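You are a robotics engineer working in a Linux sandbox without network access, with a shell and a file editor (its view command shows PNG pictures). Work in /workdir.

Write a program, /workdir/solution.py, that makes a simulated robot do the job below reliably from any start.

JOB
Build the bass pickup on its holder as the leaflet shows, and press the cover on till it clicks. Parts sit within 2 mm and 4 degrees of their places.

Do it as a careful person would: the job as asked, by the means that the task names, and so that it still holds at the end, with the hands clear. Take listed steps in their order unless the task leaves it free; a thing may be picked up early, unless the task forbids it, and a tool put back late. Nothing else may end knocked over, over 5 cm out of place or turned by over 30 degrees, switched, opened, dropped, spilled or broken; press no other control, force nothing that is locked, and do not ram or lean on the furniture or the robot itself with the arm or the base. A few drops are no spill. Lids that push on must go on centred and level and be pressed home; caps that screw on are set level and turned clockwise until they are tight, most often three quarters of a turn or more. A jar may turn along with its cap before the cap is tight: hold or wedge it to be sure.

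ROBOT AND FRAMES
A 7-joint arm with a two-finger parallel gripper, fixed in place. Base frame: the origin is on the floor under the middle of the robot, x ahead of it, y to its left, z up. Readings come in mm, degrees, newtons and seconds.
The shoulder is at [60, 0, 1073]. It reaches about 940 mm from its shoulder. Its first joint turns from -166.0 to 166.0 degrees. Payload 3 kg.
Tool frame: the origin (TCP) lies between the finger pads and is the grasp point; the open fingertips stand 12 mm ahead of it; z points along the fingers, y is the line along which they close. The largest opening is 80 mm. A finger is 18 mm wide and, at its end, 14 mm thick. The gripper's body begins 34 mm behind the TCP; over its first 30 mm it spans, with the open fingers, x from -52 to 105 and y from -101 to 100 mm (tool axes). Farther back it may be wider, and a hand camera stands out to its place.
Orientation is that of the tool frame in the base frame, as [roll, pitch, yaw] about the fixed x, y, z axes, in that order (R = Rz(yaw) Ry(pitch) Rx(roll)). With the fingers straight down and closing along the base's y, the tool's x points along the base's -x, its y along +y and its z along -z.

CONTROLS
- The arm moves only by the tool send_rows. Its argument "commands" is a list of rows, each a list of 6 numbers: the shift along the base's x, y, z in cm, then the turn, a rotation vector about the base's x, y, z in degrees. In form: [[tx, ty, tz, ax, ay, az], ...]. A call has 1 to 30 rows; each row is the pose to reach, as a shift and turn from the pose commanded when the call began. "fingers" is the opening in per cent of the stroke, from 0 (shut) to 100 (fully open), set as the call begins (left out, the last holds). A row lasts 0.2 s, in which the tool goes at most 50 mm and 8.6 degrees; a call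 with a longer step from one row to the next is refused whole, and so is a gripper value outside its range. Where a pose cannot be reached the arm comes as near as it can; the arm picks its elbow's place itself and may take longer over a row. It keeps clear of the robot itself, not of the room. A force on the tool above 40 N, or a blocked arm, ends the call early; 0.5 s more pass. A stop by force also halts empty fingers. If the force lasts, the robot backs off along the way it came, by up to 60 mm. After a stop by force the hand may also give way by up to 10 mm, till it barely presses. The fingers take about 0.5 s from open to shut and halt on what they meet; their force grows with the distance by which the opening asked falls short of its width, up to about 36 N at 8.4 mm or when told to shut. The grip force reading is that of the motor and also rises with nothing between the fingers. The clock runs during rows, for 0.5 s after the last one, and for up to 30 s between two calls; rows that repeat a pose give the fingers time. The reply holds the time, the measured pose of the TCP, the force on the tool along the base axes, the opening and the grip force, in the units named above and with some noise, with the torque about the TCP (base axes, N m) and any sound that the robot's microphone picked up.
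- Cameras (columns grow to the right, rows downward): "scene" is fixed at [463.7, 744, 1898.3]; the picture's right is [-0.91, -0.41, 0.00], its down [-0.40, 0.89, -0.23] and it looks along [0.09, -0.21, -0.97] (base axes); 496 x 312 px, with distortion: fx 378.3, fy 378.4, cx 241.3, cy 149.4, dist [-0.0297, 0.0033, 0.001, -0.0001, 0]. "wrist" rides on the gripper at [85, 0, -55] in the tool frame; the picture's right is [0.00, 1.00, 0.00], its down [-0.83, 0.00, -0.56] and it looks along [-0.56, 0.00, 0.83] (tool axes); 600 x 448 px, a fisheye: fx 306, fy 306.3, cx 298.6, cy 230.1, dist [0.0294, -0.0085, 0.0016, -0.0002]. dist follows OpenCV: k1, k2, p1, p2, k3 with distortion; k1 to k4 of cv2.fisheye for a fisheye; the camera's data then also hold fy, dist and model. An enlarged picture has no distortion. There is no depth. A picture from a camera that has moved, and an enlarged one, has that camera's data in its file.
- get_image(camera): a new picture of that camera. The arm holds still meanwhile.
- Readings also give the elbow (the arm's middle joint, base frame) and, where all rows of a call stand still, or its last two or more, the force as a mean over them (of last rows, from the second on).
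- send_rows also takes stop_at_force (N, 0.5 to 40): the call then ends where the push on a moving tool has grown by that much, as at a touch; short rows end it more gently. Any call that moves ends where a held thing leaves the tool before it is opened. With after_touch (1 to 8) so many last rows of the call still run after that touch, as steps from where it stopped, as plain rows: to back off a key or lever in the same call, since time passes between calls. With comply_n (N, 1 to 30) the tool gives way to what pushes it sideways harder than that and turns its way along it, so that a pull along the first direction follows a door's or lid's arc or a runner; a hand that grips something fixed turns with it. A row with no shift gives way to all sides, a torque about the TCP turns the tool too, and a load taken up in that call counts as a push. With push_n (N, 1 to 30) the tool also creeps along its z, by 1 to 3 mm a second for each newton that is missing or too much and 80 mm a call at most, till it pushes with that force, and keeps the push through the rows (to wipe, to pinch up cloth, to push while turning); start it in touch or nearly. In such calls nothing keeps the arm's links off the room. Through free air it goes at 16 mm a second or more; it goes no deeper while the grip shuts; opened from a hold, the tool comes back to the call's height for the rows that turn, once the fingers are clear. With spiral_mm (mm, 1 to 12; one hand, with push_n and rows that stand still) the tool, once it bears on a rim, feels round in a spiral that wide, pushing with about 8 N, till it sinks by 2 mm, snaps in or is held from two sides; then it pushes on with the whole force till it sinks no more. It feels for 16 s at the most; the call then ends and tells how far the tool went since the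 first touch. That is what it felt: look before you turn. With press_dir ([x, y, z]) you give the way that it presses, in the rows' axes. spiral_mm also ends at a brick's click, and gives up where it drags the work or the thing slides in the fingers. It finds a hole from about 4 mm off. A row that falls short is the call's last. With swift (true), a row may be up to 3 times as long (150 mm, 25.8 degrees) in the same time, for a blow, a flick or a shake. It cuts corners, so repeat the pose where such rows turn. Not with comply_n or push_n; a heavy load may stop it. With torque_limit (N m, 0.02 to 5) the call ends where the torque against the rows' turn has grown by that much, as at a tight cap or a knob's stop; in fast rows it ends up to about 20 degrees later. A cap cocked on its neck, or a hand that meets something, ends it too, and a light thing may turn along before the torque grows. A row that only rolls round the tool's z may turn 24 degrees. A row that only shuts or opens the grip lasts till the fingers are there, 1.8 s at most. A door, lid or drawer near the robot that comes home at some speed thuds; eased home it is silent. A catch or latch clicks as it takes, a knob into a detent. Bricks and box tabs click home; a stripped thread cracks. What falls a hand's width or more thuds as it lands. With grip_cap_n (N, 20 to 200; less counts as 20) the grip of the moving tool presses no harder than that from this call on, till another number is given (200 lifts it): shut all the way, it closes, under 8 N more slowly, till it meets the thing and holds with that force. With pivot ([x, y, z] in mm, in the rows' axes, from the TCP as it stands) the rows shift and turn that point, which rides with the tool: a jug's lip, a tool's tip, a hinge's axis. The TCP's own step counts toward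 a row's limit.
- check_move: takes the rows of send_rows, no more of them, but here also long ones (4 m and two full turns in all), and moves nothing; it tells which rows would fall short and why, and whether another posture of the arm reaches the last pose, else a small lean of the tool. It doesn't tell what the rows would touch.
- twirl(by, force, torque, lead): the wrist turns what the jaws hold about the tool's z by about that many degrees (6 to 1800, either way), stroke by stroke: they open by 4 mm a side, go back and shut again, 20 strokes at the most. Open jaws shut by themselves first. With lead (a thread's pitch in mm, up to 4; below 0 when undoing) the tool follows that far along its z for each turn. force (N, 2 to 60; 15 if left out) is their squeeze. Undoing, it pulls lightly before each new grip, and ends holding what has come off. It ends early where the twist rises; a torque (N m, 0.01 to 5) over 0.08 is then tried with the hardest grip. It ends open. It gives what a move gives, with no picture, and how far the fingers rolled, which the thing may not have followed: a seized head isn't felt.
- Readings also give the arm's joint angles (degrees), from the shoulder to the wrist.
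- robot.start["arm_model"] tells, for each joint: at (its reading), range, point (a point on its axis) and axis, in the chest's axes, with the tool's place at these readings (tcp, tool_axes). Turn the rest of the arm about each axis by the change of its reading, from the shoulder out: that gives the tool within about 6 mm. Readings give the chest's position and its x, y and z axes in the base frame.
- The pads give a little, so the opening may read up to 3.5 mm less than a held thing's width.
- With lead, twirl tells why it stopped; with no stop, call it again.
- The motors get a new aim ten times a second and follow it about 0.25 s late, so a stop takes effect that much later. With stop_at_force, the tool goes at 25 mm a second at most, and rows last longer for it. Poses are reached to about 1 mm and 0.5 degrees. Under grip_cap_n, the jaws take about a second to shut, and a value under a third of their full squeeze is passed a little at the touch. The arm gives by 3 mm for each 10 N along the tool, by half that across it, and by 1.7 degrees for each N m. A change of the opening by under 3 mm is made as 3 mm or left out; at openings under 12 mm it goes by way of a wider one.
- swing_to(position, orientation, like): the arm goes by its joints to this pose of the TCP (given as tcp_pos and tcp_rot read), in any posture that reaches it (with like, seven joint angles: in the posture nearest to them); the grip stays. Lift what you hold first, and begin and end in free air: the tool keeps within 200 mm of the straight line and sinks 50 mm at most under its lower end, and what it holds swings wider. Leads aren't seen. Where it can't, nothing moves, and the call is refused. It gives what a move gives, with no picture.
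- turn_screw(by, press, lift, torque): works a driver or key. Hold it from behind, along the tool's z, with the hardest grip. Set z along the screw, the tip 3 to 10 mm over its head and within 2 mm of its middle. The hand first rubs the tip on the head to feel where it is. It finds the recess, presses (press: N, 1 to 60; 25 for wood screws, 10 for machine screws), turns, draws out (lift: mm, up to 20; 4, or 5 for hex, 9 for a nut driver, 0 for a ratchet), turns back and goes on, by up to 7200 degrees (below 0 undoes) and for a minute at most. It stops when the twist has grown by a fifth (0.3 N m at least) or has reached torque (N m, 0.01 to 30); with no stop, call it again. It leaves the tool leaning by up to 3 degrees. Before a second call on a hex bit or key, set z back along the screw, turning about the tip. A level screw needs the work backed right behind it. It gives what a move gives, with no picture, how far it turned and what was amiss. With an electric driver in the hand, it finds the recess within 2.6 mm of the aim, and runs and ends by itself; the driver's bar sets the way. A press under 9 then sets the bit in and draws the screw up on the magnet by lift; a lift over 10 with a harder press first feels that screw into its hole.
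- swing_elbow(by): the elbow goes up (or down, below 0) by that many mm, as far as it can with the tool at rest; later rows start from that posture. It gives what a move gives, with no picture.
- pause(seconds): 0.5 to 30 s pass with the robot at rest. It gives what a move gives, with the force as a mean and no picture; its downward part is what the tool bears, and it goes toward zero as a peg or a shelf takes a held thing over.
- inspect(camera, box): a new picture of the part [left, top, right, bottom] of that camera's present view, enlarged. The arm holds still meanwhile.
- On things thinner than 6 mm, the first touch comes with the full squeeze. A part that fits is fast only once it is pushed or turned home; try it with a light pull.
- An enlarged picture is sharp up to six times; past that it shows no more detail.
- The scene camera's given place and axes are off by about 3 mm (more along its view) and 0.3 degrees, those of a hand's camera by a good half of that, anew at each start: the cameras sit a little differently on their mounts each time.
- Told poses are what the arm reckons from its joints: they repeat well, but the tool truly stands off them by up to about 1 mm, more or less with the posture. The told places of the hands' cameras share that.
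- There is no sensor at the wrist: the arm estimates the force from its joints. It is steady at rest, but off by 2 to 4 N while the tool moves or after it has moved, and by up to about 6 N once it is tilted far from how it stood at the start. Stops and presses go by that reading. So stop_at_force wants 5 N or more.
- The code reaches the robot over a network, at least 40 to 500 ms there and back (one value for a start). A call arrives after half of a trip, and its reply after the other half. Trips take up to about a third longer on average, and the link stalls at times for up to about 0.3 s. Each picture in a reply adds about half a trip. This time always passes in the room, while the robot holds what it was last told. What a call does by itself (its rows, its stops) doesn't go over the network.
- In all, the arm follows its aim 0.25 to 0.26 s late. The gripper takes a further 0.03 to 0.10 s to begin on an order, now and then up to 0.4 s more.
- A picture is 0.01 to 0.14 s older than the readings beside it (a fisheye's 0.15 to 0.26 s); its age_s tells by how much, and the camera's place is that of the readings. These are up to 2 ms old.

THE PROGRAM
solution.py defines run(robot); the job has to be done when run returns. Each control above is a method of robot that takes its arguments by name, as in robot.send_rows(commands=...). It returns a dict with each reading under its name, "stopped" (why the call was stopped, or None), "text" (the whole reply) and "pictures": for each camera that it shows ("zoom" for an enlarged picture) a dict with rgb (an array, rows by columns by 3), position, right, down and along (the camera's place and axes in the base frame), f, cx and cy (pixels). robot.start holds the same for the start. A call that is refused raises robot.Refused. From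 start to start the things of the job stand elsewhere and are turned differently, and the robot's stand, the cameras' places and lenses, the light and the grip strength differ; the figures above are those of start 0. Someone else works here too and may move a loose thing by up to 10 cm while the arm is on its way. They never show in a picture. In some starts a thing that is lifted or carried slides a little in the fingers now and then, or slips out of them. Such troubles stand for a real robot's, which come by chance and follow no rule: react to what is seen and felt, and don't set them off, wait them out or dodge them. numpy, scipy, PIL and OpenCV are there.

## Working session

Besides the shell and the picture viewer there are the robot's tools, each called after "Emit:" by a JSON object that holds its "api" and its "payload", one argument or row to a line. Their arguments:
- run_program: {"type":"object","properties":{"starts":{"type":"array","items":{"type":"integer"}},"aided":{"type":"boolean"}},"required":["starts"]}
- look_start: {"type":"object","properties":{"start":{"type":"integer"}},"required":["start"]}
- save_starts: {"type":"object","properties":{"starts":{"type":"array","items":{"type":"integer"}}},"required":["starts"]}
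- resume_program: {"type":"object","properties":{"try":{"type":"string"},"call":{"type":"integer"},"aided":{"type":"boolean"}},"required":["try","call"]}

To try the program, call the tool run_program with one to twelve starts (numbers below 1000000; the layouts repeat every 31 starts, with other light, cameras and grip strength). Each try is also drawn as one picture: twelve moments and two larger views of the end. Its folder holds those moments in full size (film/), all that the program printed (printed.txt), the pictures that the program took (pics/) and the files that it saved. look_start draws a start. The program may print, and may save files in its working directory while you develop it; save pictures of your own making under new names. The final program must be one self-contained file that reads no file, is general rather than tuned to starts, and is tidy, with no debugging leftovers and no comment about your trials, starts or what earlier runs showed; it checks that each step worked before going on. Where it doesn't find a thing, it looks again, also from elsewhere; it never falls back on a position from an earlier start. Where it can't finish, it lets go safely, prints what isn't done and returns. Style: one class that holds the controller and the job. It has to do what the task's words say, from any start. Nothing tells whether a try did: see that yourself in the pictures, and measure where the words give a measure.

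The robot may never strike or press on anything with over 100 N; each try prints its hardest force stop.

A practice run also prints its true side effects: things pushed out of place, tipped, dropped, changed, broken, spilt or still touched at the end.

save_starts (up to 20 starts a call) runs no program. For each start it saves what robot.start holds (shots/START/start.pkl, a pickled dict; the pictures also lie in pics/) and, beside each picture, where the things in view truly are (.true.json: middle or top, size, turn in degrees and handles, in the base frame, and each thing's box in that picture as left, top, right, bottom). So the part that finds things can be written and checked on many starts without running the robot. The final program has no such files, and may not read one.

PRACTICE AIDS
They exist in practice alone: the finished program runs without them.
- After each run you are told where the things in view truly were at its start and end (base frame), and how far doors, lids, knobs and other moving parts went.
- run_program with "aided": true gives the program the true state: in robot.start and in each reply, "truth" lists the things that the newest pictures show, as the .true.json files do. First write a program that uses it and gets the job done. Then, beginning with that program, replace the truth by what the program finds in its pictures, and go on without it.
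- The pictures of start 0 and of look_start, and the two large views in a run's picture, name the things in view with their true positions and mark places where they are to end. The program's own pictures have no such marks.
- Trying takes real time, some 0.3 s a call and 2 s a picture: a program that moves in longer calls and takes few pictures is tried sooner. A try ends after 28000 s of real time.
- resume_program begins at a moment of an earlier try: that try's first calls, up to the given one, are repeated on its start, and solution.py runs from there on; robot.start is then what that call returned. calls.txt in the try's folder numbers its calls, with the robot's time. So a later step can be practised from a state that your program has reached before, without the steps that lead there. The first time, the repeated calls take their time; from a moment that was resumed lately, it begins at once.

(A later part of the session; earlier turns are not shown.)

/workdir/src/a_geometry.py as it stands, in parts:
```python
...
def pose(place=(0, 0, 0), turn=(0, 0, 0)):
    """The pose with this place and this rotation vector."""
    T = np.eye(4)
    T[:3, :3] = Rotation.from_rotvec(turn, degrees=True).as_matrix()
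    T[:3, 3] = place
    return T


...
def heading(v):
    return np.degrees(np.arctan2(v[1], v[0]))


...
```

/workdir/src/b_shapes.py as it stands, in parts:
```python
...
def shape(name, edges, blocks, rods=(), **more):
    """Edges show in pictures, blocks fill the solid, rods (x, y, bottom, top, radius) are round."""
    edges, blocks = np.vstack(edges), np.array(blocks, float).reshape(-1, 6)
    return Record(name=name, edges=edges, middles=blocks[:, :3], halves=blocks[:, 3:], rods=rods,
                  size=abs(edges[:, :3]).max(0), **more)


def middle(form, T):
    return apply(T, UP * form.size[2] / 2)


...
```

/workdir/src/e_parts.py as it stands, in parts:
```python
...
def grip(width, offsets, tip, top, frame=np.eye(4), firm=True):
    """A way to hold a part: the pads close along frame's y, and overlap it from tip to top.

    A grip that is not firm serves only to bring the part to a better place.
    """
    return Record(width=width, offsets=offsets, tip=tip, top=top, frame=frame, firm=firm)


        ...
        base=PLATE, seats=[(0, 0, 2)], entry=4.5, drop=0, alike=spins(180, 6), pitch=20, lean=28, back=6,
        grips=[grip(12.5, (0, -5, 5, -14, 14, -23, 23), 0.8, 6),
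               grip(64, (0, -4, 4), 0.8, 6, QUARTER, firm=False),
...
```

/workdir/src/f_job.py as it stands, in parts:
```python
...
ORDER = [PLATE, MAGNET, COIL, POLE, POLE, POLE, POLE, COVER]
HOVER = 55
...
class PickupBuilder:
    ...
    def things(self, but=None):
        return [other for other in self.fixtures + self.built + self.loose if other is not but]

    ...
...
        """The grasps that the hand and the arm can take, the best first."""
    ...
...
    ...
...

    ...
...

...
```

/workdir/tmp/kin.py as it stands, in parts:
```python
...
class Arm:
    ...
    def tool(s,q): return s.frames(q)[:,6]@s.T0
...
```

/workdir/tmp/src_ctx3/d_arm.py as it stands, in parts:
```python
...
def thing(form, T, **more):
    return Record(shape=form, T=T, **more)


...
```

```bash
                room_for(self.bodies_at(T), others) > hand_room for T in tool_poses(self.arm, postures))

        queue, done = [(0, [0])], set()
        while queue:
            cost, path = heappop(queue)
            if path[-1] in done or len(path) > 1 and not is_clear(*path[-2:]):
                continue
            if path[-1] == 1:
                return nodes[path[1:]]
            done.add(path[-1])
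            for k, node in enumerate(nodes):
                left = norm(node - nodes[path[-1]]) + norm(node - goal) - norm(nodes[path[-1]] - goal)
                heappush(queue, (cost + left + 15, path + [k]))
        raise InterruptedError("there is no clear way for the arm")

    def travel(self, posture, T):
        """Swings to the tool pose, and once more if the elbow fell short where room is scarce."""
        for via in self.route(posture)[:-1]:
            self.swing(via)
        self.swing(posture, T)
        planned, actual = arm_gap(self.arm, [posture, self.joints], self.tall)
        if actual < min(planned - 3, 25):
            self.swing(posture, T)

    def travel_beside(self, posture, T):
        """Swings to one side of the tool pose, from where the hand does not hide what lies below."""
        goals = [T @ pose(LEFT * 28 * side) for side in (*SIDES, 0)]
        postures, reached = follow(self.arm, [posture] * 3, goals, keep_swivel=True)
        rooms = np.minimum(arm_gap(self.arm, postures, self.tall), 30)
        rooms += [30 * (room_for(self.bodies_at(goal), self.things()) > 5) for goal in goals]
        best = np.where(reached, rooms - (0, 0, 12), -np.inf).argmax() if reached.any() else 2
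        self.travel(postures[best], goals[best])

    def reach(self, goals, rise):
        """For each tool pose, the best posture for coming down on it from rise above, and its cost."""
        goals, swivels = np.repeat(goals, len(SWIVELS), 0), np.tile(SWIVELS, len(goals))
        above, usable = postures_for(self.arm, raised(goals, rise), swivels)
        room = arm_gap(self.arm, above, self.tall)
        usable &= room > 3
        if rise and usable.any():
            below, reached = follow(self.arm, above[usable], goals[usable])
            room[usable] = np.minimum(room[usable], arm_gap(self.arm, below, self.tall)) - 1e3 * ~reached
        costs = 25 / np.clip(room, 1, 50) + 0.004 * abs(swivels) + 0.002 * abs(above - self.joints).sum(1)
        costs = np.where(usable & (room > 3), costs, np.inf).reshape(-1, len(SWIVELS))
        return above.reshape(len(costs), -1, 7)[np.arange(len(costs)), costs.argmin(1)], costs.min(1)

    def reachable(self, options, rise):
        """The options whose tool pose the arm can take, each with its posture, the cheapest first."""
        postures, costs = self.reach(np.array([option.tool for option in options]), rise) if options else ([], [])
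        for option, posture, cost in zip(options, postures, costs):
            option.posture, option.cost = posture, option.cost + cost
        return sorted((option for option in options if option.cost < np.inf), key=lambda option: option.cost)

    # -------------------------------------------------------- seeing

    def zoom(self, box):
        self.note(self.robot.pause(seconds=0.5))
        picture = self.robot.inspect(camera="wrist", box=[int(v) for v in box])["pictures"]["zoom"]
        return make_view(picture["rgb"], camera_pose(picture) @ self.camera_error, picture["f"],
                         (picture["cx"], picture["cy"]), hand(self.tool, self.opening)[:2] + self.tall)

'''+s[s.index('    def look(self'):s.index('    def calibrate(self)')]+seeing+'''    def overlook(self, eye, headings):
        """Brings the camera to eye, or as near as it can, looking down with the fingers out of view."""
        inward = unit((self.arm.points[0] - eye) * (1, 1, 0))
        for retreat, rise in ((0, 0), (50, 0), (100, 30), (150, 80), (220, 150)):
            tools = [pose(eye + inward * retreat + UP * rise, UP * angle) @ DOWN @ pose(turn=LEFT * 20)
                     @ pose(-self.camera[:3, 3]) for angle in headings]
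            options = [Record(tool=T, cost=0) for T in tools if room_for(self.bodies_at(T), self.things()) > 10]
            for option in self.reachable(options, 0):
                return self.travel(option.posture, option.tool)
        raise InterruptedError("the camera cannot be brought over the bench")

'''+fixt.replace("fingers=100","opening=80")+'''    def work_area(self):
        """A frame on the bench amid the parts, with its x along the bench, away from the parts board."""
        holder, board = self.fixtures[0].T, self.fixtures[1].T
        turn = heading(holder[:3, 0]) + 180 * (apply(inv(holder), board[:3, 3])[0] > 0)
        return pose((*holder[:2, 3], BENCH), UP * turn) @ pose(AHEAD * 30)

    def survey(self):
        """Finds the loose parts and the bare bench anew, from the next viewpoint."""
        area = self.work_area()
        headings = [heading(area[:3, 0]) + side * 90 + k for side in SIDES for k in (-15, 0, 15)]
        self.set_fingers(80)
        self.overlook(apply(area, np.r_[next(self.viewpoints), 450]), headings)
        views = [self.look(apply(area, np.array([(x + s * half, t * 150, 0) for s in SIDES for t in SIDES])), 0)
                 for x, half in ((0, 330), (-190, 120), (0, 120), (190, 120))]
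        bird = bird_view(views, area, 330, 180, 0.5)
        for fixture in self.fixtures[bool(self.built):2]:
            fixture.T = fit(fixture.shape, fixture.T, [bird], (4, 2, 1.2), (4, 4, 0.3, 0.1, 0.1, 2))[0]
        decoys = self.decoys + [part.T[:3, 3] for part in self.built]
        self.loose = find_parts(bird, ORDER[len(self.built):], self.fixtures + self.built, decoys)
        self.bare = Record(view=bird, mask=bare_bench(bird, self.loose))

    def is_bare(self, body):
        """Whether the last survey saw plain bench under the body."""
        points = apply(body.T, body.shape.edges[:, :3]) * (1, 1, 0) + UP * BENCH
        pixels = project(self.bare.view, points[None])
        return inside(self.bare.view, pixels, 30).all() and sample(self.bare.mask, pixels).min() > 0.5

    def locate(self, part, views, rough=False):
        """Fits a resting part to the views, and checks that it is there."""
        result = fit_resting(part, views, self.built, rough)
        if result.score < SEEN:
            self.decoys.append(middle(part.shape, part.T))
            raise InterruptedError(f"the {part.shape.name} is not where it was")
        part.T, part.eye = rolled_level(result.T) if part.shape is POLE else result.T, views[-1].T[:3, 3]

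    def sight(self, base, seat, earlier=()):
        """Looks at the held part and its seat, and fits both the part and its base. Returns the view."""
        part = self.held
        view = self.look_at(self.bodies_at(self.tool)[-1], thing(part.shape, base.T @ seat), margin=25)
        held = fit_held(part, self.tool, view)
        if held.score > SEEN:
            part.in_hand = inv(self.tool) @ held.T
        view.covers.append(self.bodies_at(self.tool)[-1])
        above = self.built[self.built_index(base) + 1:]
        below = best_fit(base.shape, [base.T], [*earlier, view], (1.5, 1.5, 1, 0.3, 0.3, 1), above)
        if below.score > SEEN:
            base.T = below.T
        return view

    def built_index(self, base):
        return next((k for k, part in enumerate(self.built) if part is base), -1)

    # -------------------------------------------------------- planning

    def base_of(self, part):
        return next(other for other in self.fixtures + self.built if other.shape is KINDS[part.shape.name].base)

    def seats(self, part):
        """The free places for the part, both ways round."""
        places = [self.base_of(part).T @ pose(seat) for seat in KINDS[part.shape.name].seats]
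        taken = [other.T for other in self.built if other.shape is part.shape]
        return [T @ turn for T in places for turn in spins(180)
                if all(norm((T - other)[:2, 3]) > 9 for other in taken)]

    def picks(self, part, others, firm):
        """The grasps that the hand and the arm can take, the best first."""
        kind, options = KINDS[part.shape.name], []
        for turn, way in product(kind.alike, kind.grips):
            T = part.T @ turn
            frame = T @ way.frame
            if tilt(frame) > 45 or firm > way.firm or part.shape is POLE and abs(frame[2, 1]) > 0.15:
                continue
            for offset, pitch in product(way.offsets, PITCHES):
                grasp = grasp_pose(way, offset, pitch)
                cost = 0.03 * (abs(offset) + abs(pitch - kind.pitch)) + 0.02 * tilt(frame)
                options.append(Record(T=T, grasp=grasp, way=way, tool=T @ grasp, cost=cost, opening=None))
        options = self.reachable(options, HOVER - 15)
        queue = [(pick.cost, k) for k, pick in enumerate(options)]
        while queue:
            pick = options[(k := heappop(queue)[1])]
            if pick.opening:
                yield pick
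                continue
            for stroke in (10, 5):
                room = room_for(hand(raised(pick.tool, 2.5), pick.way.width + stroke, stroke), others)
                if room > (2 if stroke == 10 else 0.5):
                    pick.opening = pick.way.width + stroke
                    pick.cost += 3 / min(room, 3) - stroke / 10
                    heappush(queue, (pick.cost, k))
                    break

    def best_place(self, part, pick, targets, rise):
        """Of the targets for the part, the one that suits the grasp best, or None."""
        options = []
        for T in targets:
            room = room_for(hand(raised(T @ pick.grasp, 2), pick.way.width + 6, 6), self.things(but=part))
            if room > 0.5:
                options.append(Record(T=T, tool=T @ pick.grasp, cost=2 / min(room, 2)))
        options = self.reachable(options, rise)
        return min(options, key=lambda place: place.cost + 0.002 * abs(place.posture - pick.posture).sum(),
                   default=None)

    def best_seat(self, part, pick):
        kind = KINDS[part.shape.name]
        targets = [raised(T, kind.drop) for T in self.seats(part) if pick.way.firm]
        return self.best_place(part, pick, targets, kind.entry + 20 - kind.drop)

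    def best_spot(self, part, pick):
        """A free spot on the bench, with room all round for the fingers, to set the part down on."""
        if (T := set_down_pose(part.shape, pick)) is None:
            return None
        area, spots = self.work_area() @ pose(UP * -BENCH), []
        for x, y, turn in product(range(-100, 181, 20), range(-100, 101, 20), range(0, 360, 45)):
            body = thing(part.shape, area @ pose((x, y, 0), UP * turn) @ T)
            if self.is_bare(body) and (room := gap(body, self.things(but=part), 30)) > 8:
                spots.append((0.1 * room - 0.005 * norm(body.T[:2, 3] - self.arm.points[0, :2]), len(spots), body))
        for _, _, body in sorted(spots, reverse=True)[:60]:
            if place := self.best_place(part, pick, [body.T], HOVER - 15):
                upright = thing(part.shape, levelled(squared(body.T)) @ pose())
                upright.T[:3, 3] = middle(part.shape, body.T) * (1, 1, 0) + UP * BENCH
                place.rests = upright.T
                if place.cost < 4 and self.plan_seating(upright, self.things(but=part), 1, part):
                    return place
        return None

    def plan_seating(self, part, others, choices=4, instead=None):
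        """A grasp with which the part can be taken and seated, or None."""
        plans = []
        for pick in islice(self.picks(part, others, firm=True), 60):
            if place := self.best_seat(instead or part, pick):
                plans.append((pick.cost + place.cost, len(plans), pick))
            if len(plans) == choices:
                break
        return min(plans)[2] if plans else None

    def plan_moving(self, part):
        """A grasp with which the part can be set down upright on a free spot, or None."""
        options = []
        for pick in islice(self.picks(part, self.things(but=part), firm=False), 150):
            if (T := set_down_pose(part.shape, pick)) is not None:
                options.append((pick.cost + 0.2 * lean_of(T), len(options), pick))
        return next((pick for _, _, pick in sorted(options)[:4] if self.best_spot(part, pick)), None)

    def plan(self, part):
        if part.shape is ORDER[len(self.built)] and (pick := self.plan_seating(part, self.things(but=part))):
            return pick
        return self.plan_moving(part)

    def touches(self, part, offsets, turns, opening):
        """Tool poses that put the fingertips on the part's back, the best first."""
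        back, T = KINDS[part.shape.name].back, part.T
        if T[2, 2] < -0.7:
            T = T @ pose(UP * part.shape.size[2], AHEAD * 180)
        options = [Record(tool=T @ pose(AHEAD * offset) @ turn @ grasp_pose(grip(0, (), back, back + 0.5), 0, pitch),
                          cost=0.05 * abs(offset) + 0.02 * abs(pitch))
                   for offset, turn, pitch in product(offsets, turns, PITCHES[3:])]
        return (touch for touch in self.reachable(options, 30)
                if room_for(hand(raised(touch.tool, 2), opening), self.things(but=part)) > 2)

    def plan_drag(self, part):
        """A touch and a pull that bring the part within the hand's reach, or nearer to it."""
        others, pulls = self.things(but=part), []
        touches = list(islice(self.touches(part, np.array([0, -0.35, 0.35, -0.7, 0.7]) * part.shape.size[0],
                                           spins(20), 0), 12))
        least = min(4, gap(thing(part.shape, raised(part.T, 2)), others) - 1)
        for pull in PULLS if touches else ():
            path = [thing(part.shape, pose(pull * share + UP * 2) @ part.T) for share in np.linspace(0.1, 1, 10)]
            if min(gap(body, others) for body in path) < least or not self.is_bare(path[-1]):
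                continue
            if touch := next((touch for touch in touches if self.can_pull(touch, pull, others)), None):
                pick = self.plan_seating(thing(part.shape, pose(pull) @ part.T), others, 1, part)
                away = norm((path[-1].T - self.fixtures[0].T)[:2, 3])
                pulls.append(((pick.cost if pick else 12) + touch.cost + 0.02 * away, len(pulls), touch, pull))
        return min(pulls)[2:] if pulls else None

    def can_pull(self, touch, pull, others):
        tools = [pose(pull * share + UP * 2) @ touch.tool for share in np.linspace(0.2, 1, 5)]
        postures, reached = follow(self.arm, [touch.posture] * len(tools), tools)
        return (reached.all() and arm_gap(self.arm, postures, self.tall).min() > 2
                and all(room_for(hand(T, 0), others) > 2 for T in tools))

    def blocker_of(self, part):
        """The loose part that lies on this one or keeps the fingers from it, or None."""
        neighbours = [other for other in self.loose if other is not part]
        if pick := next(self.picks(part, self.fixtures + self.built, firm=False), None):
            bodies = hand(pick.tool, pick.opening, 10)
            return min((other for other in neighbours if gap(other, bodies) < 3),
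                       key=lambda other: gap(other, bodies), default=None)
        return None

    # -------------------------------------------------------- handling

    def examine(self, part):
        """Looks at the part from close by. Returns the view and a grasp, or None for the grasp."""
        pick = self.plan(part)
        self.set_fingers(80)
        for _ in range(3):
            if pick:
                self.travel_beside(pick.posture, raised(pick.tool, HOVER - 15))
            else:
                self.overlook(middle(part.shape, part.T) + UP * 200, range(0, 360, 20))
            view = self.look_at(part, margin=35)
            self.locate(part, [view], rough=True)
            pick = self.plan(part)
            if not pick or abs(pick.posture - self.joints).max() < 25:
                return view, pick
        self.travel_beside(pick.posture, raised(pick.tool, HOVER - 15))
        return self.look_at(part), pick

    def take(self, part, pick, view):
        """Grips the part and lifts it."""
        part.T, part.pick = pick.T, pick
        self.move(raised(pick.tool, HOVER - 15), opening=pick.opening)
        self.move(raised(pick.tool, 24), rest=1)
        self.feel(raised(pick.tool, 2), pace=3)
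        self.locate(part, [view, self.look_at(part)])
        if self.feel(part.T @ pick.grasp) > 2.5:
            raise InterruptedError(f"something keeps the fingers from the {part.shape.name}")
        self.send(np.zeros((1, 6)), opening=0)
        if not max(0.5, pick.way.width - 4) < self.opening < pick.way.width + 1.5:
            self.set_fingers(pick.opening)
            raise InterruptedError(f"the fingers missed the {part.shape.name}")
        offset = step_between(inv(pick.grasp), inv(self.tool) @ part.T)
        part.in_hand = nudged(inv(pick.grasp), offset * (1, 0, 1, 0, 1, 0))
        self.held, self.loose = part, [other for other in self.loose if other is not part]
        self.move(raised(self.aim, 8), pace=4)
        self.move(raised(self.aim, HOVER - 8))

    def let_go(self):
        """Opens the fingers a little, lifts them clear and opens them wide."""
        part, self.held = self.held, None
        part.T = self.tool @ part.in_hand
        self.set_fingers(part.pick.way.width + 6)
        self.move(raised(self.aim, 24), pace=8)
        self.move(raised(self.aim, 16), opening=80, rest=1)

    def put_down(self):
        """Sets the held part down on a free spot of the bench."""
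        part = self.held
        if (place := self.best_spot(part, part.pick)) is None:
            raise RuntimeError(f"there is no free spot for the {part.shape.name}")
        self.travel(place.posture, raised(place.tool, HOVER - 15))
        held = fit_held(part, self.tool, self.look_at(self.bodies_at(self.tool)[-1]))
        part.in_hand = inv(self.tool) @ held.T if held.score > SEEN else part.in_hand
        goal = place.T @ inv(part.in_hand)
        self.move(raised(goal, 10))
        self.feel(raised(goal, -1), force=6)
        self.let_go()
        part.T = place.rests
        self.loose.append(part)

    def drag(self, part, touch, pull):
        """Presses the fingertips lightly on the part and draws it over the bench."""
        self.set_fingers(3)
        self.travel(touch.posture, raised(touch.tool, 30))
        self.move(raised(touch.tool, 8))
        self.feel(raised(touch.tool, -4))
        self.move(raised(self.tool, -2), rest=1)
        self.move(pose(pull) @ self.aim, pace=6)
        self.move(raised(self.aim, 32), pace=8)
        part.T = pose(pull) @ part.T

    def seat(self, place):
        """Carries the held part to its seat and sets it in. Returns whether it sits there."""
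        part, kind, base = self.held, KINDS[self.held.shape.name], self.base_of(self.held)
        seat = inv(base.T) @ raised(place.T, -kind.drop)
        self.travel_beside(place.posture, raised(place.tool, kind.entry + 20 - kind.drop))
        side_view = self.sight(base, seat)
        self.move(raised(base.T @ seat, kind.entry + 16) @ inv(part.in_hand))
        for shift in ((0, 0), (0, 0), (0.9, 0), (-0.9, 0), (0, 0.8), (0, -0.8)):
            self.move(raised(base.T @ seat, kind.entry + 4) @ inv(part.in_hand), pace=8)
            self.sight(base, seat, [side_view])
            self.line_up(raised(base.T @ seat @ pose((*shift, 0)), kind.entry + 1.5))
            spare = 4 * (part.shape is COVER)
            if self.feel(raised(self.aim, kind.drop - kind.entry - 2.5), force=8, pace=1.5) < 2.6 + spare:
                self.let_go()
                return self.sits(part, base.T @ seat, spare)
            self.move(raised(self.aim, kind.entry / 2), pace=4)
        self.move(raised(self.aim, 30), pace=8)
        self.put_down()
        return False

    def sits(self, part, seat, spare=0):
        """Looks whether the part lies in its seat, or at most spare above it, and books it so."""
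        part.T, part.eye = seat, apply(self.tool, self.camera[:3, 3])
        result = fit_resting(part, [self.look_at(part, margin=25)], self.built)
        if result.score < SEEN:
            raise InterruptedError(f"the {part.shape.name} is not in its seat")
        ends = np.outer(SIDES, AHEAD * part.shape.size[0]) + UP * part.shape.size[2] / 2
        miss = apply(result.T, ends) - apply(seat, ends)
        good = norm(miss[:, :2], axis=1).max() < 2 and miss[:, 2].max() < 1.8 + spare and tilt(result.T) < 5
        part.T = seat if good and part.shape is POLE else result.T
        (self.built if good else self.loose).append(part)
        return good

    def press_cover(self):
        """Presses on the cover's long edges, beside the pole pieces, harder each time till it clicks."""
        cover = self.built[-1]
        touch = next(self.touches(cover, [0], spins(180), 13), None)
        if touch is None:
            raise RuntimeError("the fingers cannot reach the cover")
        self.set_fingers(13)
        self.travel(touch.posture, raised(touch.tool, 30))
        for force in (20, 28, 34):
            self.move(raised(touch.tool, 4))
            self.feel(raised(touch.tool, -18), force, pace=1)
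            if "click" in self.reply["text"].lower():
                break
        else:
            raise InterruptedError("the cover did not click")
        self.move(raised(touch.tool, 40), pace=8)

    def advance(self):
        """Seats the next part, or first makes that possible: by moving it, or what is in its way."""
        form = ORDER[len(self.built)]
        if not self.held:
            parts = [part for part in self.loose if part.shape is form]
            if not parts:
                raise InterruptedError(f"the {form.name} was not found")
            part = max(parts, key=lambda part: part.score)
            view, pick = self.examine(part)
            if not pick and (blocker := self.blocker_of(part)):
                part = blocker
                view, pick = self.examine(part)
            if not pick:
                if part.shape is POLE or (move := self.plan_drag(part)) is None:
                    raise InterruptedError(f"the {part.shape.name} cannot be reached")
                return self.drag(part, *move)
            self.take(part, pick, view)
        place = self.held.shape is form and self.best_seat(self.held, self.held.pick)
        return self.seat(place) if place else self.put_down()

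    def recover(self):
        """Lifts the hand clear and, if it is empty, looks over the bench again."""
        self.move(raised(self.aim, max(0, BENCH + 80 - self.aim[2, 3])), pace=10)
        if not self.held:
            self.survey()

    def build(self):
        self.find_fixtures()
        self.survey()
        while len(self.built) < len(ORDER):
            count, self.viewpoints, troubled = len(self.built), cycle(VIEWPOINTS), None
            for _ in range(10):
                try:
                    if troubled:
                        self.recover()
                    troubled = None
                    self.advance()
                except InterruptedError as mishap:
                    print(f"Trying again: {mishap}.")
                    troubled = mishap
                if len(self.built) > count:
                    break
            else:
                raise RuntimeError(troubled or f"the {ORDER[count].name} does not go into its seat")
        self.press_cover()
        self.move(raised(self.aim, 40), opening=80)
        self.look_at(self.built[-1])


def run(robot):
    PickupBuilder(robot).build()
'''
open(p,'w').write(new)

p='src/a_geometry.py'; s=open(p).read()
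s=s.replace("from heapq import heapify, heappop, heappush","from heapq import heappop, heappush").replace("from itertools import product","from itertools import cycle, islice, product")
open(p,'w').write(s)
p='src/e_parts.py'; s=open(p).read()
s=s.replace('''def best_fit(''','''def bare_bench(view, parts):
    """A map of where a bird view shows nothing but the bench and the given parts."""
    clutter = np.uint8(np.maximum(*tones(view)) > 0.8)
    for part in parts:
        hull = cv2.convexHull(np.int32(project(view, apply(part.T, part.shape.edges[:, :3]))))
        cv2.fillConvexPoly(clutter, hull, 0)
        cv2.polylines(clutter, [hull], True, 0, 24)
    clutter = cv2.morphologyEx(clutter, cv2.MORPH_OPEN, np.ones((7, 7)))
    return np.float32(1 - cv2.dilate(clutter, np.ones((25, 25))))


def best_fit(''')
open(p,'w').write(s)
EOF
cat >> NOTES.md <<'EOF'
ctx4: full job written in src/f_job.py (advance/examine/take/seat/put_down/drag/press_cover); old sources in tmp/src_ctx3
EOF
cd tmp && cat > t_plan.py <<'EOF'
from data import *
from t_off import Fake,F,Pool
from t_parts import bird
FORM={f.name:f for f in (PLATE,MAGNET,COIL,POLE,COVER)}
def world(s):
    B=PickupBuilder(Fake(s)); B.tall=[thing(LEAFLET,F[s]['leaflet'])]; B.fixtures=[thing(HOLDER,F[s]['holder']),thing(BOARD,F[s]['parts board'])]+B.tall
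    B.loose=[thing(FORM[n],T,eye=e,score=1) for n,T,e in pickle.load(open(f'loose{s}.pkl','rb'))]
    b=bird(s)[0]; B.bare=Record(view=b,mask=bare_bench(b,B.loose))
    area=B.work_area(); along=heading(area[:3,0])
    goals=np.array([pose((*area[:2,3],1350),UP*(along+k))@DOWN@pose(turn=LEFT*20)@pose(-B.camera[:3,3]) for k in (90,-90,75,105,-75,-105)]); q,c=B.reach(goals,0); B.joints=q[c.argmin()]
    return B
def route(B,q):
    try: n=len(B.route(q))
    except InterruptedError: n='X'
    B.joints=q; return n
def pitch(pick): return round(np.degrees(np.arctan2(pick.tool[2,0],-pick.tool[2,2])))
def one(s):
    B=world(s); o=f'{s}'; t=time.process_time()
    for form in ORDER:
        part=[p for p in B.loose if p.shape is form][0]; kind=KINDS[form.name]; T=B.seats(part)[0]
        for k in range(4):
            p=part; pick=B.plan(p)
            if not pick and (bl:=B.blocker_of(p)): p=bl; pick=B.plan(p); o+=f' |{form.name[:3]} blocked by {p.shape.name[:3]}'
            if not pick:
                mv=p.shape is not POLE and B.plan_drag(p)
                if not mv: o+=f' |{form.name[:3]} NONE'; break
                B.opening=3; o+=f' |{form.name[:3]} drag{norm(mv[1]):.0f} p{pitch(mv[0])} c{mv[0].cost:.1f} n{route(B,mv[0].posture)}'; p.T=pose(mv[1])@p.T; continue
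            B.opening=80; n1=route(B,pick.posture); p.pick=pick; B.loose=[x for x in B.loose if x is not p]
            pl=p is part and B.best_seat(p,pick); sp=pl or B.best_spot(p,pick)
            B.held=p; p.in_hand=inv(pick.grasp); B.opening=pick.way.width
            if not sp: o+=' NOSPOT'; B.held=None; break
            n2=route(B,sp.posture); B.held=None
            if not pl or n1 not in(1,2) or n2 not in(1,2) or pick.cost>3.5: o+=f" |{form.name[:3]} {'' if pl else 'move w%g lean%.0f '%(pick.way.width,lean_of(sp.T))}p{pitch(pick)} c{pick.cost:.1f} n{n1}{n2}"
            if pl: T=raised(pl.T,-kind.drop); break
            p.T=sp.rests; B.loose.append(p)
        B.loose=[x for x in B.loose if x is not part]
        part.T=T; B.built.append(part)
    if not next(B.touches(B.built[-1],[0],spins(180),13),None): o+=' NOPRESS'
    return o+f' {time.process_time()-t:.0f}s'
if __name__=='__main__':
    for o in Pool(2).imap(one,list(map(int,sys.argv[1:])) or [k for k in range(31) if k!=13]): print(o,flush=True)
EOF
time timeout 560 python t_plan.py 3 7 17 20 24 9 27 28 11 6
```

```text
3 6s
7 |cov drag25 p0 c0.8 n1 17s
17 |bas move w3 lean0 p10 c0.7 n11 10s
20 |bas move w3 lean0 p10 c0.8 n12 |bas p10 c2.4 n31 |pol NONE 12s
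24 |bas move w3 lean0 p10 c0.8 n11 |mag move w12.5 lean0 p20 c1.5 n11 13smultiprocessing.pool.RemoteTraceback: 
"""
Traceback (most recent call last):
  File "/workdir/src/f_job.py", line 382, in <genexpr>
    return next((pick for _, _, pick in sorted(options)[:4] if self.best_spot(part, pick)), None)
                                                               ~~~~~~~~~~~~~~^^^^^^^^^^^^
  File "/workdir/src/f_job.py", line 362, in best_spot
    if place.cost < 4 and self.plan_seating(upright, self.things(but=part), 1, part):
                          ~~~~~~~~~~~~~~~~~^^^^^^^^^^^^^^^^^^^^^^^^^^^^^^^^^^^^^^^^^
  File "/workdir/src/f_job.py", line 370, in plan_seating
    if place := self.best_seat(instead or part, pick):
                ~~~~~~~~~~~~~~^^^^^^^^^^^^^^^^^^^^^^^
  File "/workdir/src/f_job.py", line 345, in best_seat
    targets = [raised(T, kind.drop) for T in self.seats(part) if pick.way.firm]
                                             ~~~~~~~~~~^^^^^^
  File "/workdir/src/f_job.py", line 300, in seats
    places = [self.base_of(part).T @ pose(seat) for seat in KINDS[part.shape.name].seats]
              ~~~~~~~~~~~~^^^^^^
  File "/workdir/src/f_job.py", line 296, in base_of
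    return next(other for other in self.fixtures + self.built if other.shape is KINDS[part.shape.name].base)
StopIteration

The above exception was the direct cause of the following exception:

Traceback (most recent call last):
  File "/workdir/tmp/t_plan.py", line 23, in one
    if not pick and (bl:=B.blocker_of(p)): p=bl; pick=B.plan(p); o+=f' |{form.name[:3]} blocked by {p.shape.name[:3]}'
                                                      ~~~~~~^^^
  File "/workdir/src/f_job.py", line 387, in plan
    return self.plan_moving(part)
           ~~~~~~~~~~~~~~~~^^^^^^
  File "/workdir/src/f_job.py", line 382, in plan_moving
    return next((pick for _, _, pick in sorted(options)[:4] if self.best_spot(part, pick)), None)
RuntimeError: generator raised StopIteration
"""

The above exception was the direct cause of the following exception:

Traceback (most recent call last):
  File "/workdir/tmp/t_plan.py", line 41, in <module>
    for o in Pool(2).imap(one,list(map(int,sys.argv[1:])) or [k for k in range(31) if k!=13]): print(o,flush=True)
             ~~~~~~~~~~~~^^^^^^^^^^^^^^^^^^^^^^^^^^^^^^^^^^^^^^^^^^^^^^^^^^^^^^^^^^^^^^^^^^^^
RuntimeError: generator raised StopIteration

real	0m43.806s
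user	1m26.219s
sys	0m0.560s
```

```bash
cd /workdir && python - <<'EOF'
p='src/f_job.py'; s=open(p).read()
a=s.index('        for _, _, body in sorted(spots');b=s.index('    def plan_moving')
s=s[:a]+'''        for _, _, body in sorted(spots, reverse=True)[:80]:
            place = self.best_place(part, pick, [body.T], HOVER - 15)
            rests = pose((*middle(part.shape, body.T)[:2], BENCH), UP * heading(body.T[:3, 0]))
            if place and place.cost < 4 and self.grasp_cost(part, rests) < 4:
                place.rests = rests
                return place
        return None

    def grasp_cost(self, part, T):
        """How hard a firm grasp of the part would be if it lay at T."""
        return next((pick.cost for pick in self.picks(thing(part.shape, T), self.things(but=part), firm=True)), 12)

    def plan_seating(self, part):
        """A grasp with which the part can be taken and seated, or None."""
        plans = []
        for pick in islice(self.picks(part, self.things(but=part), firm=True), 60):
            if place := self.best_seat(part, pick):
                plans.append((pick.cost + place.cost, len(plans), pick))
            if len(plans) == 4:
                break
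        return min(plans)[2] if plans else None

'''+s[b:]
s=s.replace('''        if part.shape is ORDER[len(self.built)] and (pick := self.plan_seating(part, self.things(but=part))):
            return pick
        return self.plan_moving(part)''','''        return part.shape is ORDER[len(self.built)] and self.plan_seating(part) or self.plan_moving(part)''')
s=s.replace('''                pick = self.plan_seating(thing(part.shape, pose(pull) @ part.T), others, 1, part)
                away = norm((path[-1].T - self.fixtures[0].T)[:2, 3])
                pulls.append(((pick.cost if pick else 12) + touch.cost + 0.02 * away, len(pulls), touch, pull))''','''                cost = self.grasp_cost(part, pose(pull) @ part.T) + touch.cost
                pulls.append((cost + 0.02 * norm((path[-1].T - self.fixtures[0].T)[:2, 3]), len(pulls), touch, pull))''')
open(p,'w').write(s)
p='src/e_parts.py'; s=open(p).read()
s=s.replace("grips=[grip(12.5, (0, -5, 5, -14, 14, -23, 23), 0.8, 6),","grips=[grip(12.5, (0, -4, 4), 0.8, 6), grip(12.5, (-14, 14, -23, 23, -29, 29), 0.8, 6, firm=False),")
open(p,'w').write(s)
EOF
cd tmp; time timeout 570 python t_plan.py
```

```text
0 |coi drag90 p0 c1.6 n3 17s
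1 |pol NONE 20s
2 10s
3 7s
4 |coi p28 c6.3 n32 |pol p10 c4.9 n11 15s
5 |cov p10 c4.6 n21 11s
6 |coi blocked by cov |coi drag90 p56 c5.2 n3 |coi p50 c9.3 n21 |pol p50 c4.9 n21 |cov drag130 p36 c1.8 n1 |cov p10 c2.7 n32 23s
7 |cov drag25 p0 c0.8 n1 18s
8 |pol NONE 8s
9 |mag move w64 lean0 p20 c0.8 n21 |coi blocked by pol |coi move w9.5 lean0 p28 c1.0 n11 20s
10 6s
11 |cov drag130 p50 c2.9 n2 14s
12 |cov drag130 p50 c2.7 n2 15s
14 |cov drag130 p44 c2.7 n3 |cov p10 c1.3 n32 15s
15 |mag move w64 lean0 p20 c2.1 n12 14s
16 |pol NONE 14s
17 |bas move w3 lean0 p10 c0.7 n11 10s
18 |mag move w64 lean0 p20 c0.9 n12 9s
19 |mag move w64 lean0 p36 c7.3 n32 |coi drag25 p44 c6.3 n3 |coi drag25 p50 c3.9 n1 |coi drag25 p44 c8.2 n1 |coi drag55 p28 c10.1 n3 25s
20 |bas move w3 lean0 p10 c0.8 n12 |bas p10 c2.4 n31 |pol NONE 12s
21 9s
22 6s
23 8s
24 |bas move w3 lean0 p10 c0.8 n11 |mag move w12.5 lean0 p20 c1.5 n11 12s
25 |mag move w12.5 lean0 p20 c1.4 n11 |coi drag130 p44 c9.1 n3 13s
26 9s
27 |mag move w64 lean0 p20 c0.7 n11 |coi drag90 p36 c2.1 n2 |pol NONE |cov NONE 19s
28 |mag blocked by pol |mag move w9.5 lean0 p28 c1.2 n21 |mag NONE 18s
29 |cov drag90 p20 c1.8 n2 15s
30 10s
real	3m30.796s
user	6m53.157s
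sys	0m1.468s
```

```bash
cd /workdir && cat > tmp/wrap.py <<'EOF'
# dev wrapper: loads src/*.py, logs calls and views to log.txt / log.pkl
import sys,glob,pickle,time,os,traceback
def load_program():
    G={'__name__':'prog'}
    src=''.join(open(f).read() for f in sorted(glob.glob('/workdir/src/*.py')))
    open('program.py','w').write(src)
    exec(compile(src,'program.py','exec'),G); return G
def run(robot,hook=None):
    G=load_program(); np=G['np']; G['cv2'].setNumThreads(1); B=G['PickupBuilder']; np.set_printoptions(precision=1,suppress=True,linewidth=200)
    log=[]; views=[]; t0=time.time(); me=[]; out=open('log.txt','w'); depth=[0]; calls=[0]
    def P(T): return f"[{T[0,3]:.1f} {T[1,3]:.1f} {T[2,3]:.1f} h{G['heading'](T[:3,0]):.1f} t{G['tilt'](T):.1f}]"
    def say(*a): print(f"{me[0].reply['time_s']:.0f}" if me else '',*a,flush=True,file=out)
    def loud(*a): say('!!',*a); print(f"{me[0].reply['time_s']:.0f}" if me else '',*[str(x)[:110] for x in a])
    G['print']=loud
    def wrap(name,after=None,before=None):
        if not hasattr(B,name): return
        f=getattr(B,name)
        def g(self,*a,**k):
            me[:]=[self]
            if before: before(self,*a,**k)
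            r=f(self,*a,**k)
            if after: after(self,r,*a,**k)
            return r
        setattr(B,name,g)
    def zoomed(s,v,box):
        v.k=len(views); views.append(dict(rgb=v.rgb,T=v.T,f=v.f,centre=v.centre,tool=s.tool,opening=s.opening,time=s.reply['time_s']))
    wrap('zoom',zoomed)
    def fitter(name,get):
        f=G[name]
        def g(*a,**k):
            c=time.process_time(); depth[0]+=1; r=f(*a,**k); depth[0]-=1
            if depth[0]: return r
            form,start,vs,covers,extra=get(*a,**k); ks=[v.k for v in vs]
            log.append(dict(name=form.name,kind=name,views=ks,T=r.T,score=r.score,start=start,covers=[(c_.shape.name,c_.T) for c_ in list(covers)+vs[-1].covers[3:]],**extra))
            d=G['step_between'](start,r.T); R=me[0].tool[:3,:3]; x=G['unit'](np.cross(R[:,1],[0,0,-1])); R=np.array([x,np.cross([0,0,1],x),[0,0,1]])
            say(f' fit#{len(log)-1} {name[4:8]} {form.name[:4]} v{ks} {r.score:.2f} {P(r.T)} d',np.r_[R@d[:3],R@d[3:]],f'{time.process_time()-c:.0f}s'); return r
        G[name]=g
    fitter('best_fit',lambda form,starts,vs,spread,covers=(),*a,**k:(form,starts[0],vs,covers,{}))
    fitter('fit_resting',lambda part,vs,covers=(),rough=False:(part.shape,part.T,vs,covers,dict(rough=rough,eye=part.eye)))
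    fitter('fit_held',lambda part,tool,v:(part.shape,tool@part.in_hand,[v],(),dict(in_hand=part.in_hand,tool=tool)))
    wrap('survey',lambda s,r,*a,**k: (say('survey v%d'%(len(views)-4),' '.join(f"{p.shape.name[:4]}{P(p.T)}{p.score:.2f}" for p in s.loose)),state(s,'survey')))
    wrap('find_fixtures',lambda s,r: say('fixtures',[P(p.T) for p in s.fixtures],s.camera_error[:3,3]))
    def noted(s,reply,aim=None,touching=False):
        if aim is None: return
        calls[0]+=1
        extra=[l for l in reply['text'].splitlines() if any(w in l.lower() for w in ('sound','heard','click','thud','microphone'))]
        if reply['stopped'] or extra: say('  stop' if reply['stopped'] else '  snd',np.array(reply['tcp_pos']),'F',np.array(reply['force']),'w',reply['grip_width'],(reply['stopped'] or '')[:90],*extra)
    wrap('note',None,noted)
    wrap('swing',lambda s,r,q,T=None: say('  swing',P(s.aim),q.round().astype(int),'off',(s.joints-q).round()[[0,2]],'room',G['arm_gap'](s.arm,[q,s.joints],s.tall).round()))
    wrap('feel',lambda s,r,goal,*a,**k: say('  feel left %.1f'%r,'F',np.array(s.reply['force'])))
    def lined(s,r,goal): say('  lined',G['step_between'](goal,s.tool@s.held.in_hand).round(2).tolist(),'calls',calls[0]-lined.n)
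    wrap('line_up',lined,lambda s,g: setattr(lined,'n',calls[0]))
    def pitch(T): return round(np.degrees(np.arctan2(T[2,0],-T[2,2])))
    states=[]
    def state(s,what):
        rec=lambda L:[(p.shape.name,p.T,getattr(p,'eye',None)) for p in L]
        states.append(dict(what=what,time=s.reply['time_s'],joints=s.joints,fixtures=rec(s.fixtures),built=rec(s.built),loose=rec(s.loose)))
    wrap('plan',lambda s,r,part,*a,**k: (state(s,'plan'),say(f'plan st{len(states)-1}',part.shape.name,r and (P(r.tool),'w',r.way.width,'p',pitch(r.tool),round(float(r.cost),1),r.opening))))
    wrap('take',lambda s,r,part,pick,v: say('TOOK',part.shape.name,'w',s.opening))
    wrap('sits',lambda s,r,part,*a: say('SITS',part.shape.name,r) if r else loud('not seated',part.shape.name))
    wrap('put_down',None,lambda s: loud('put_down',s.held.shape.name))
    wrap('drag',None,lambda s,part,touch,pull: loud('drag',part.shape.name,pull,'p',pitch(touch.tool)))
    if hook: hook(G,B,wrap,say,P)
    try: G['run'](robot)
    except Exception: traceback.print_exc(file=out); print(traceback.format_exc()[-300:])
    finally:
        pickle.dump(dict(log=log,views=views,states=states,start={k:v for k,v in robot.start.items()}),open('log.pkl','wb'))
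        loud(f'built {len(me[0].built)} real {time.time()-t0:.0f}s cpu {time.process_time():.0f}s views {len(views)}')
EOF
cat > solution.py <<'EOF'
import sys; sys.path.insert(0,'/workdir/tmp')
from wrap import run
EOF
```

```text
(no output)
```

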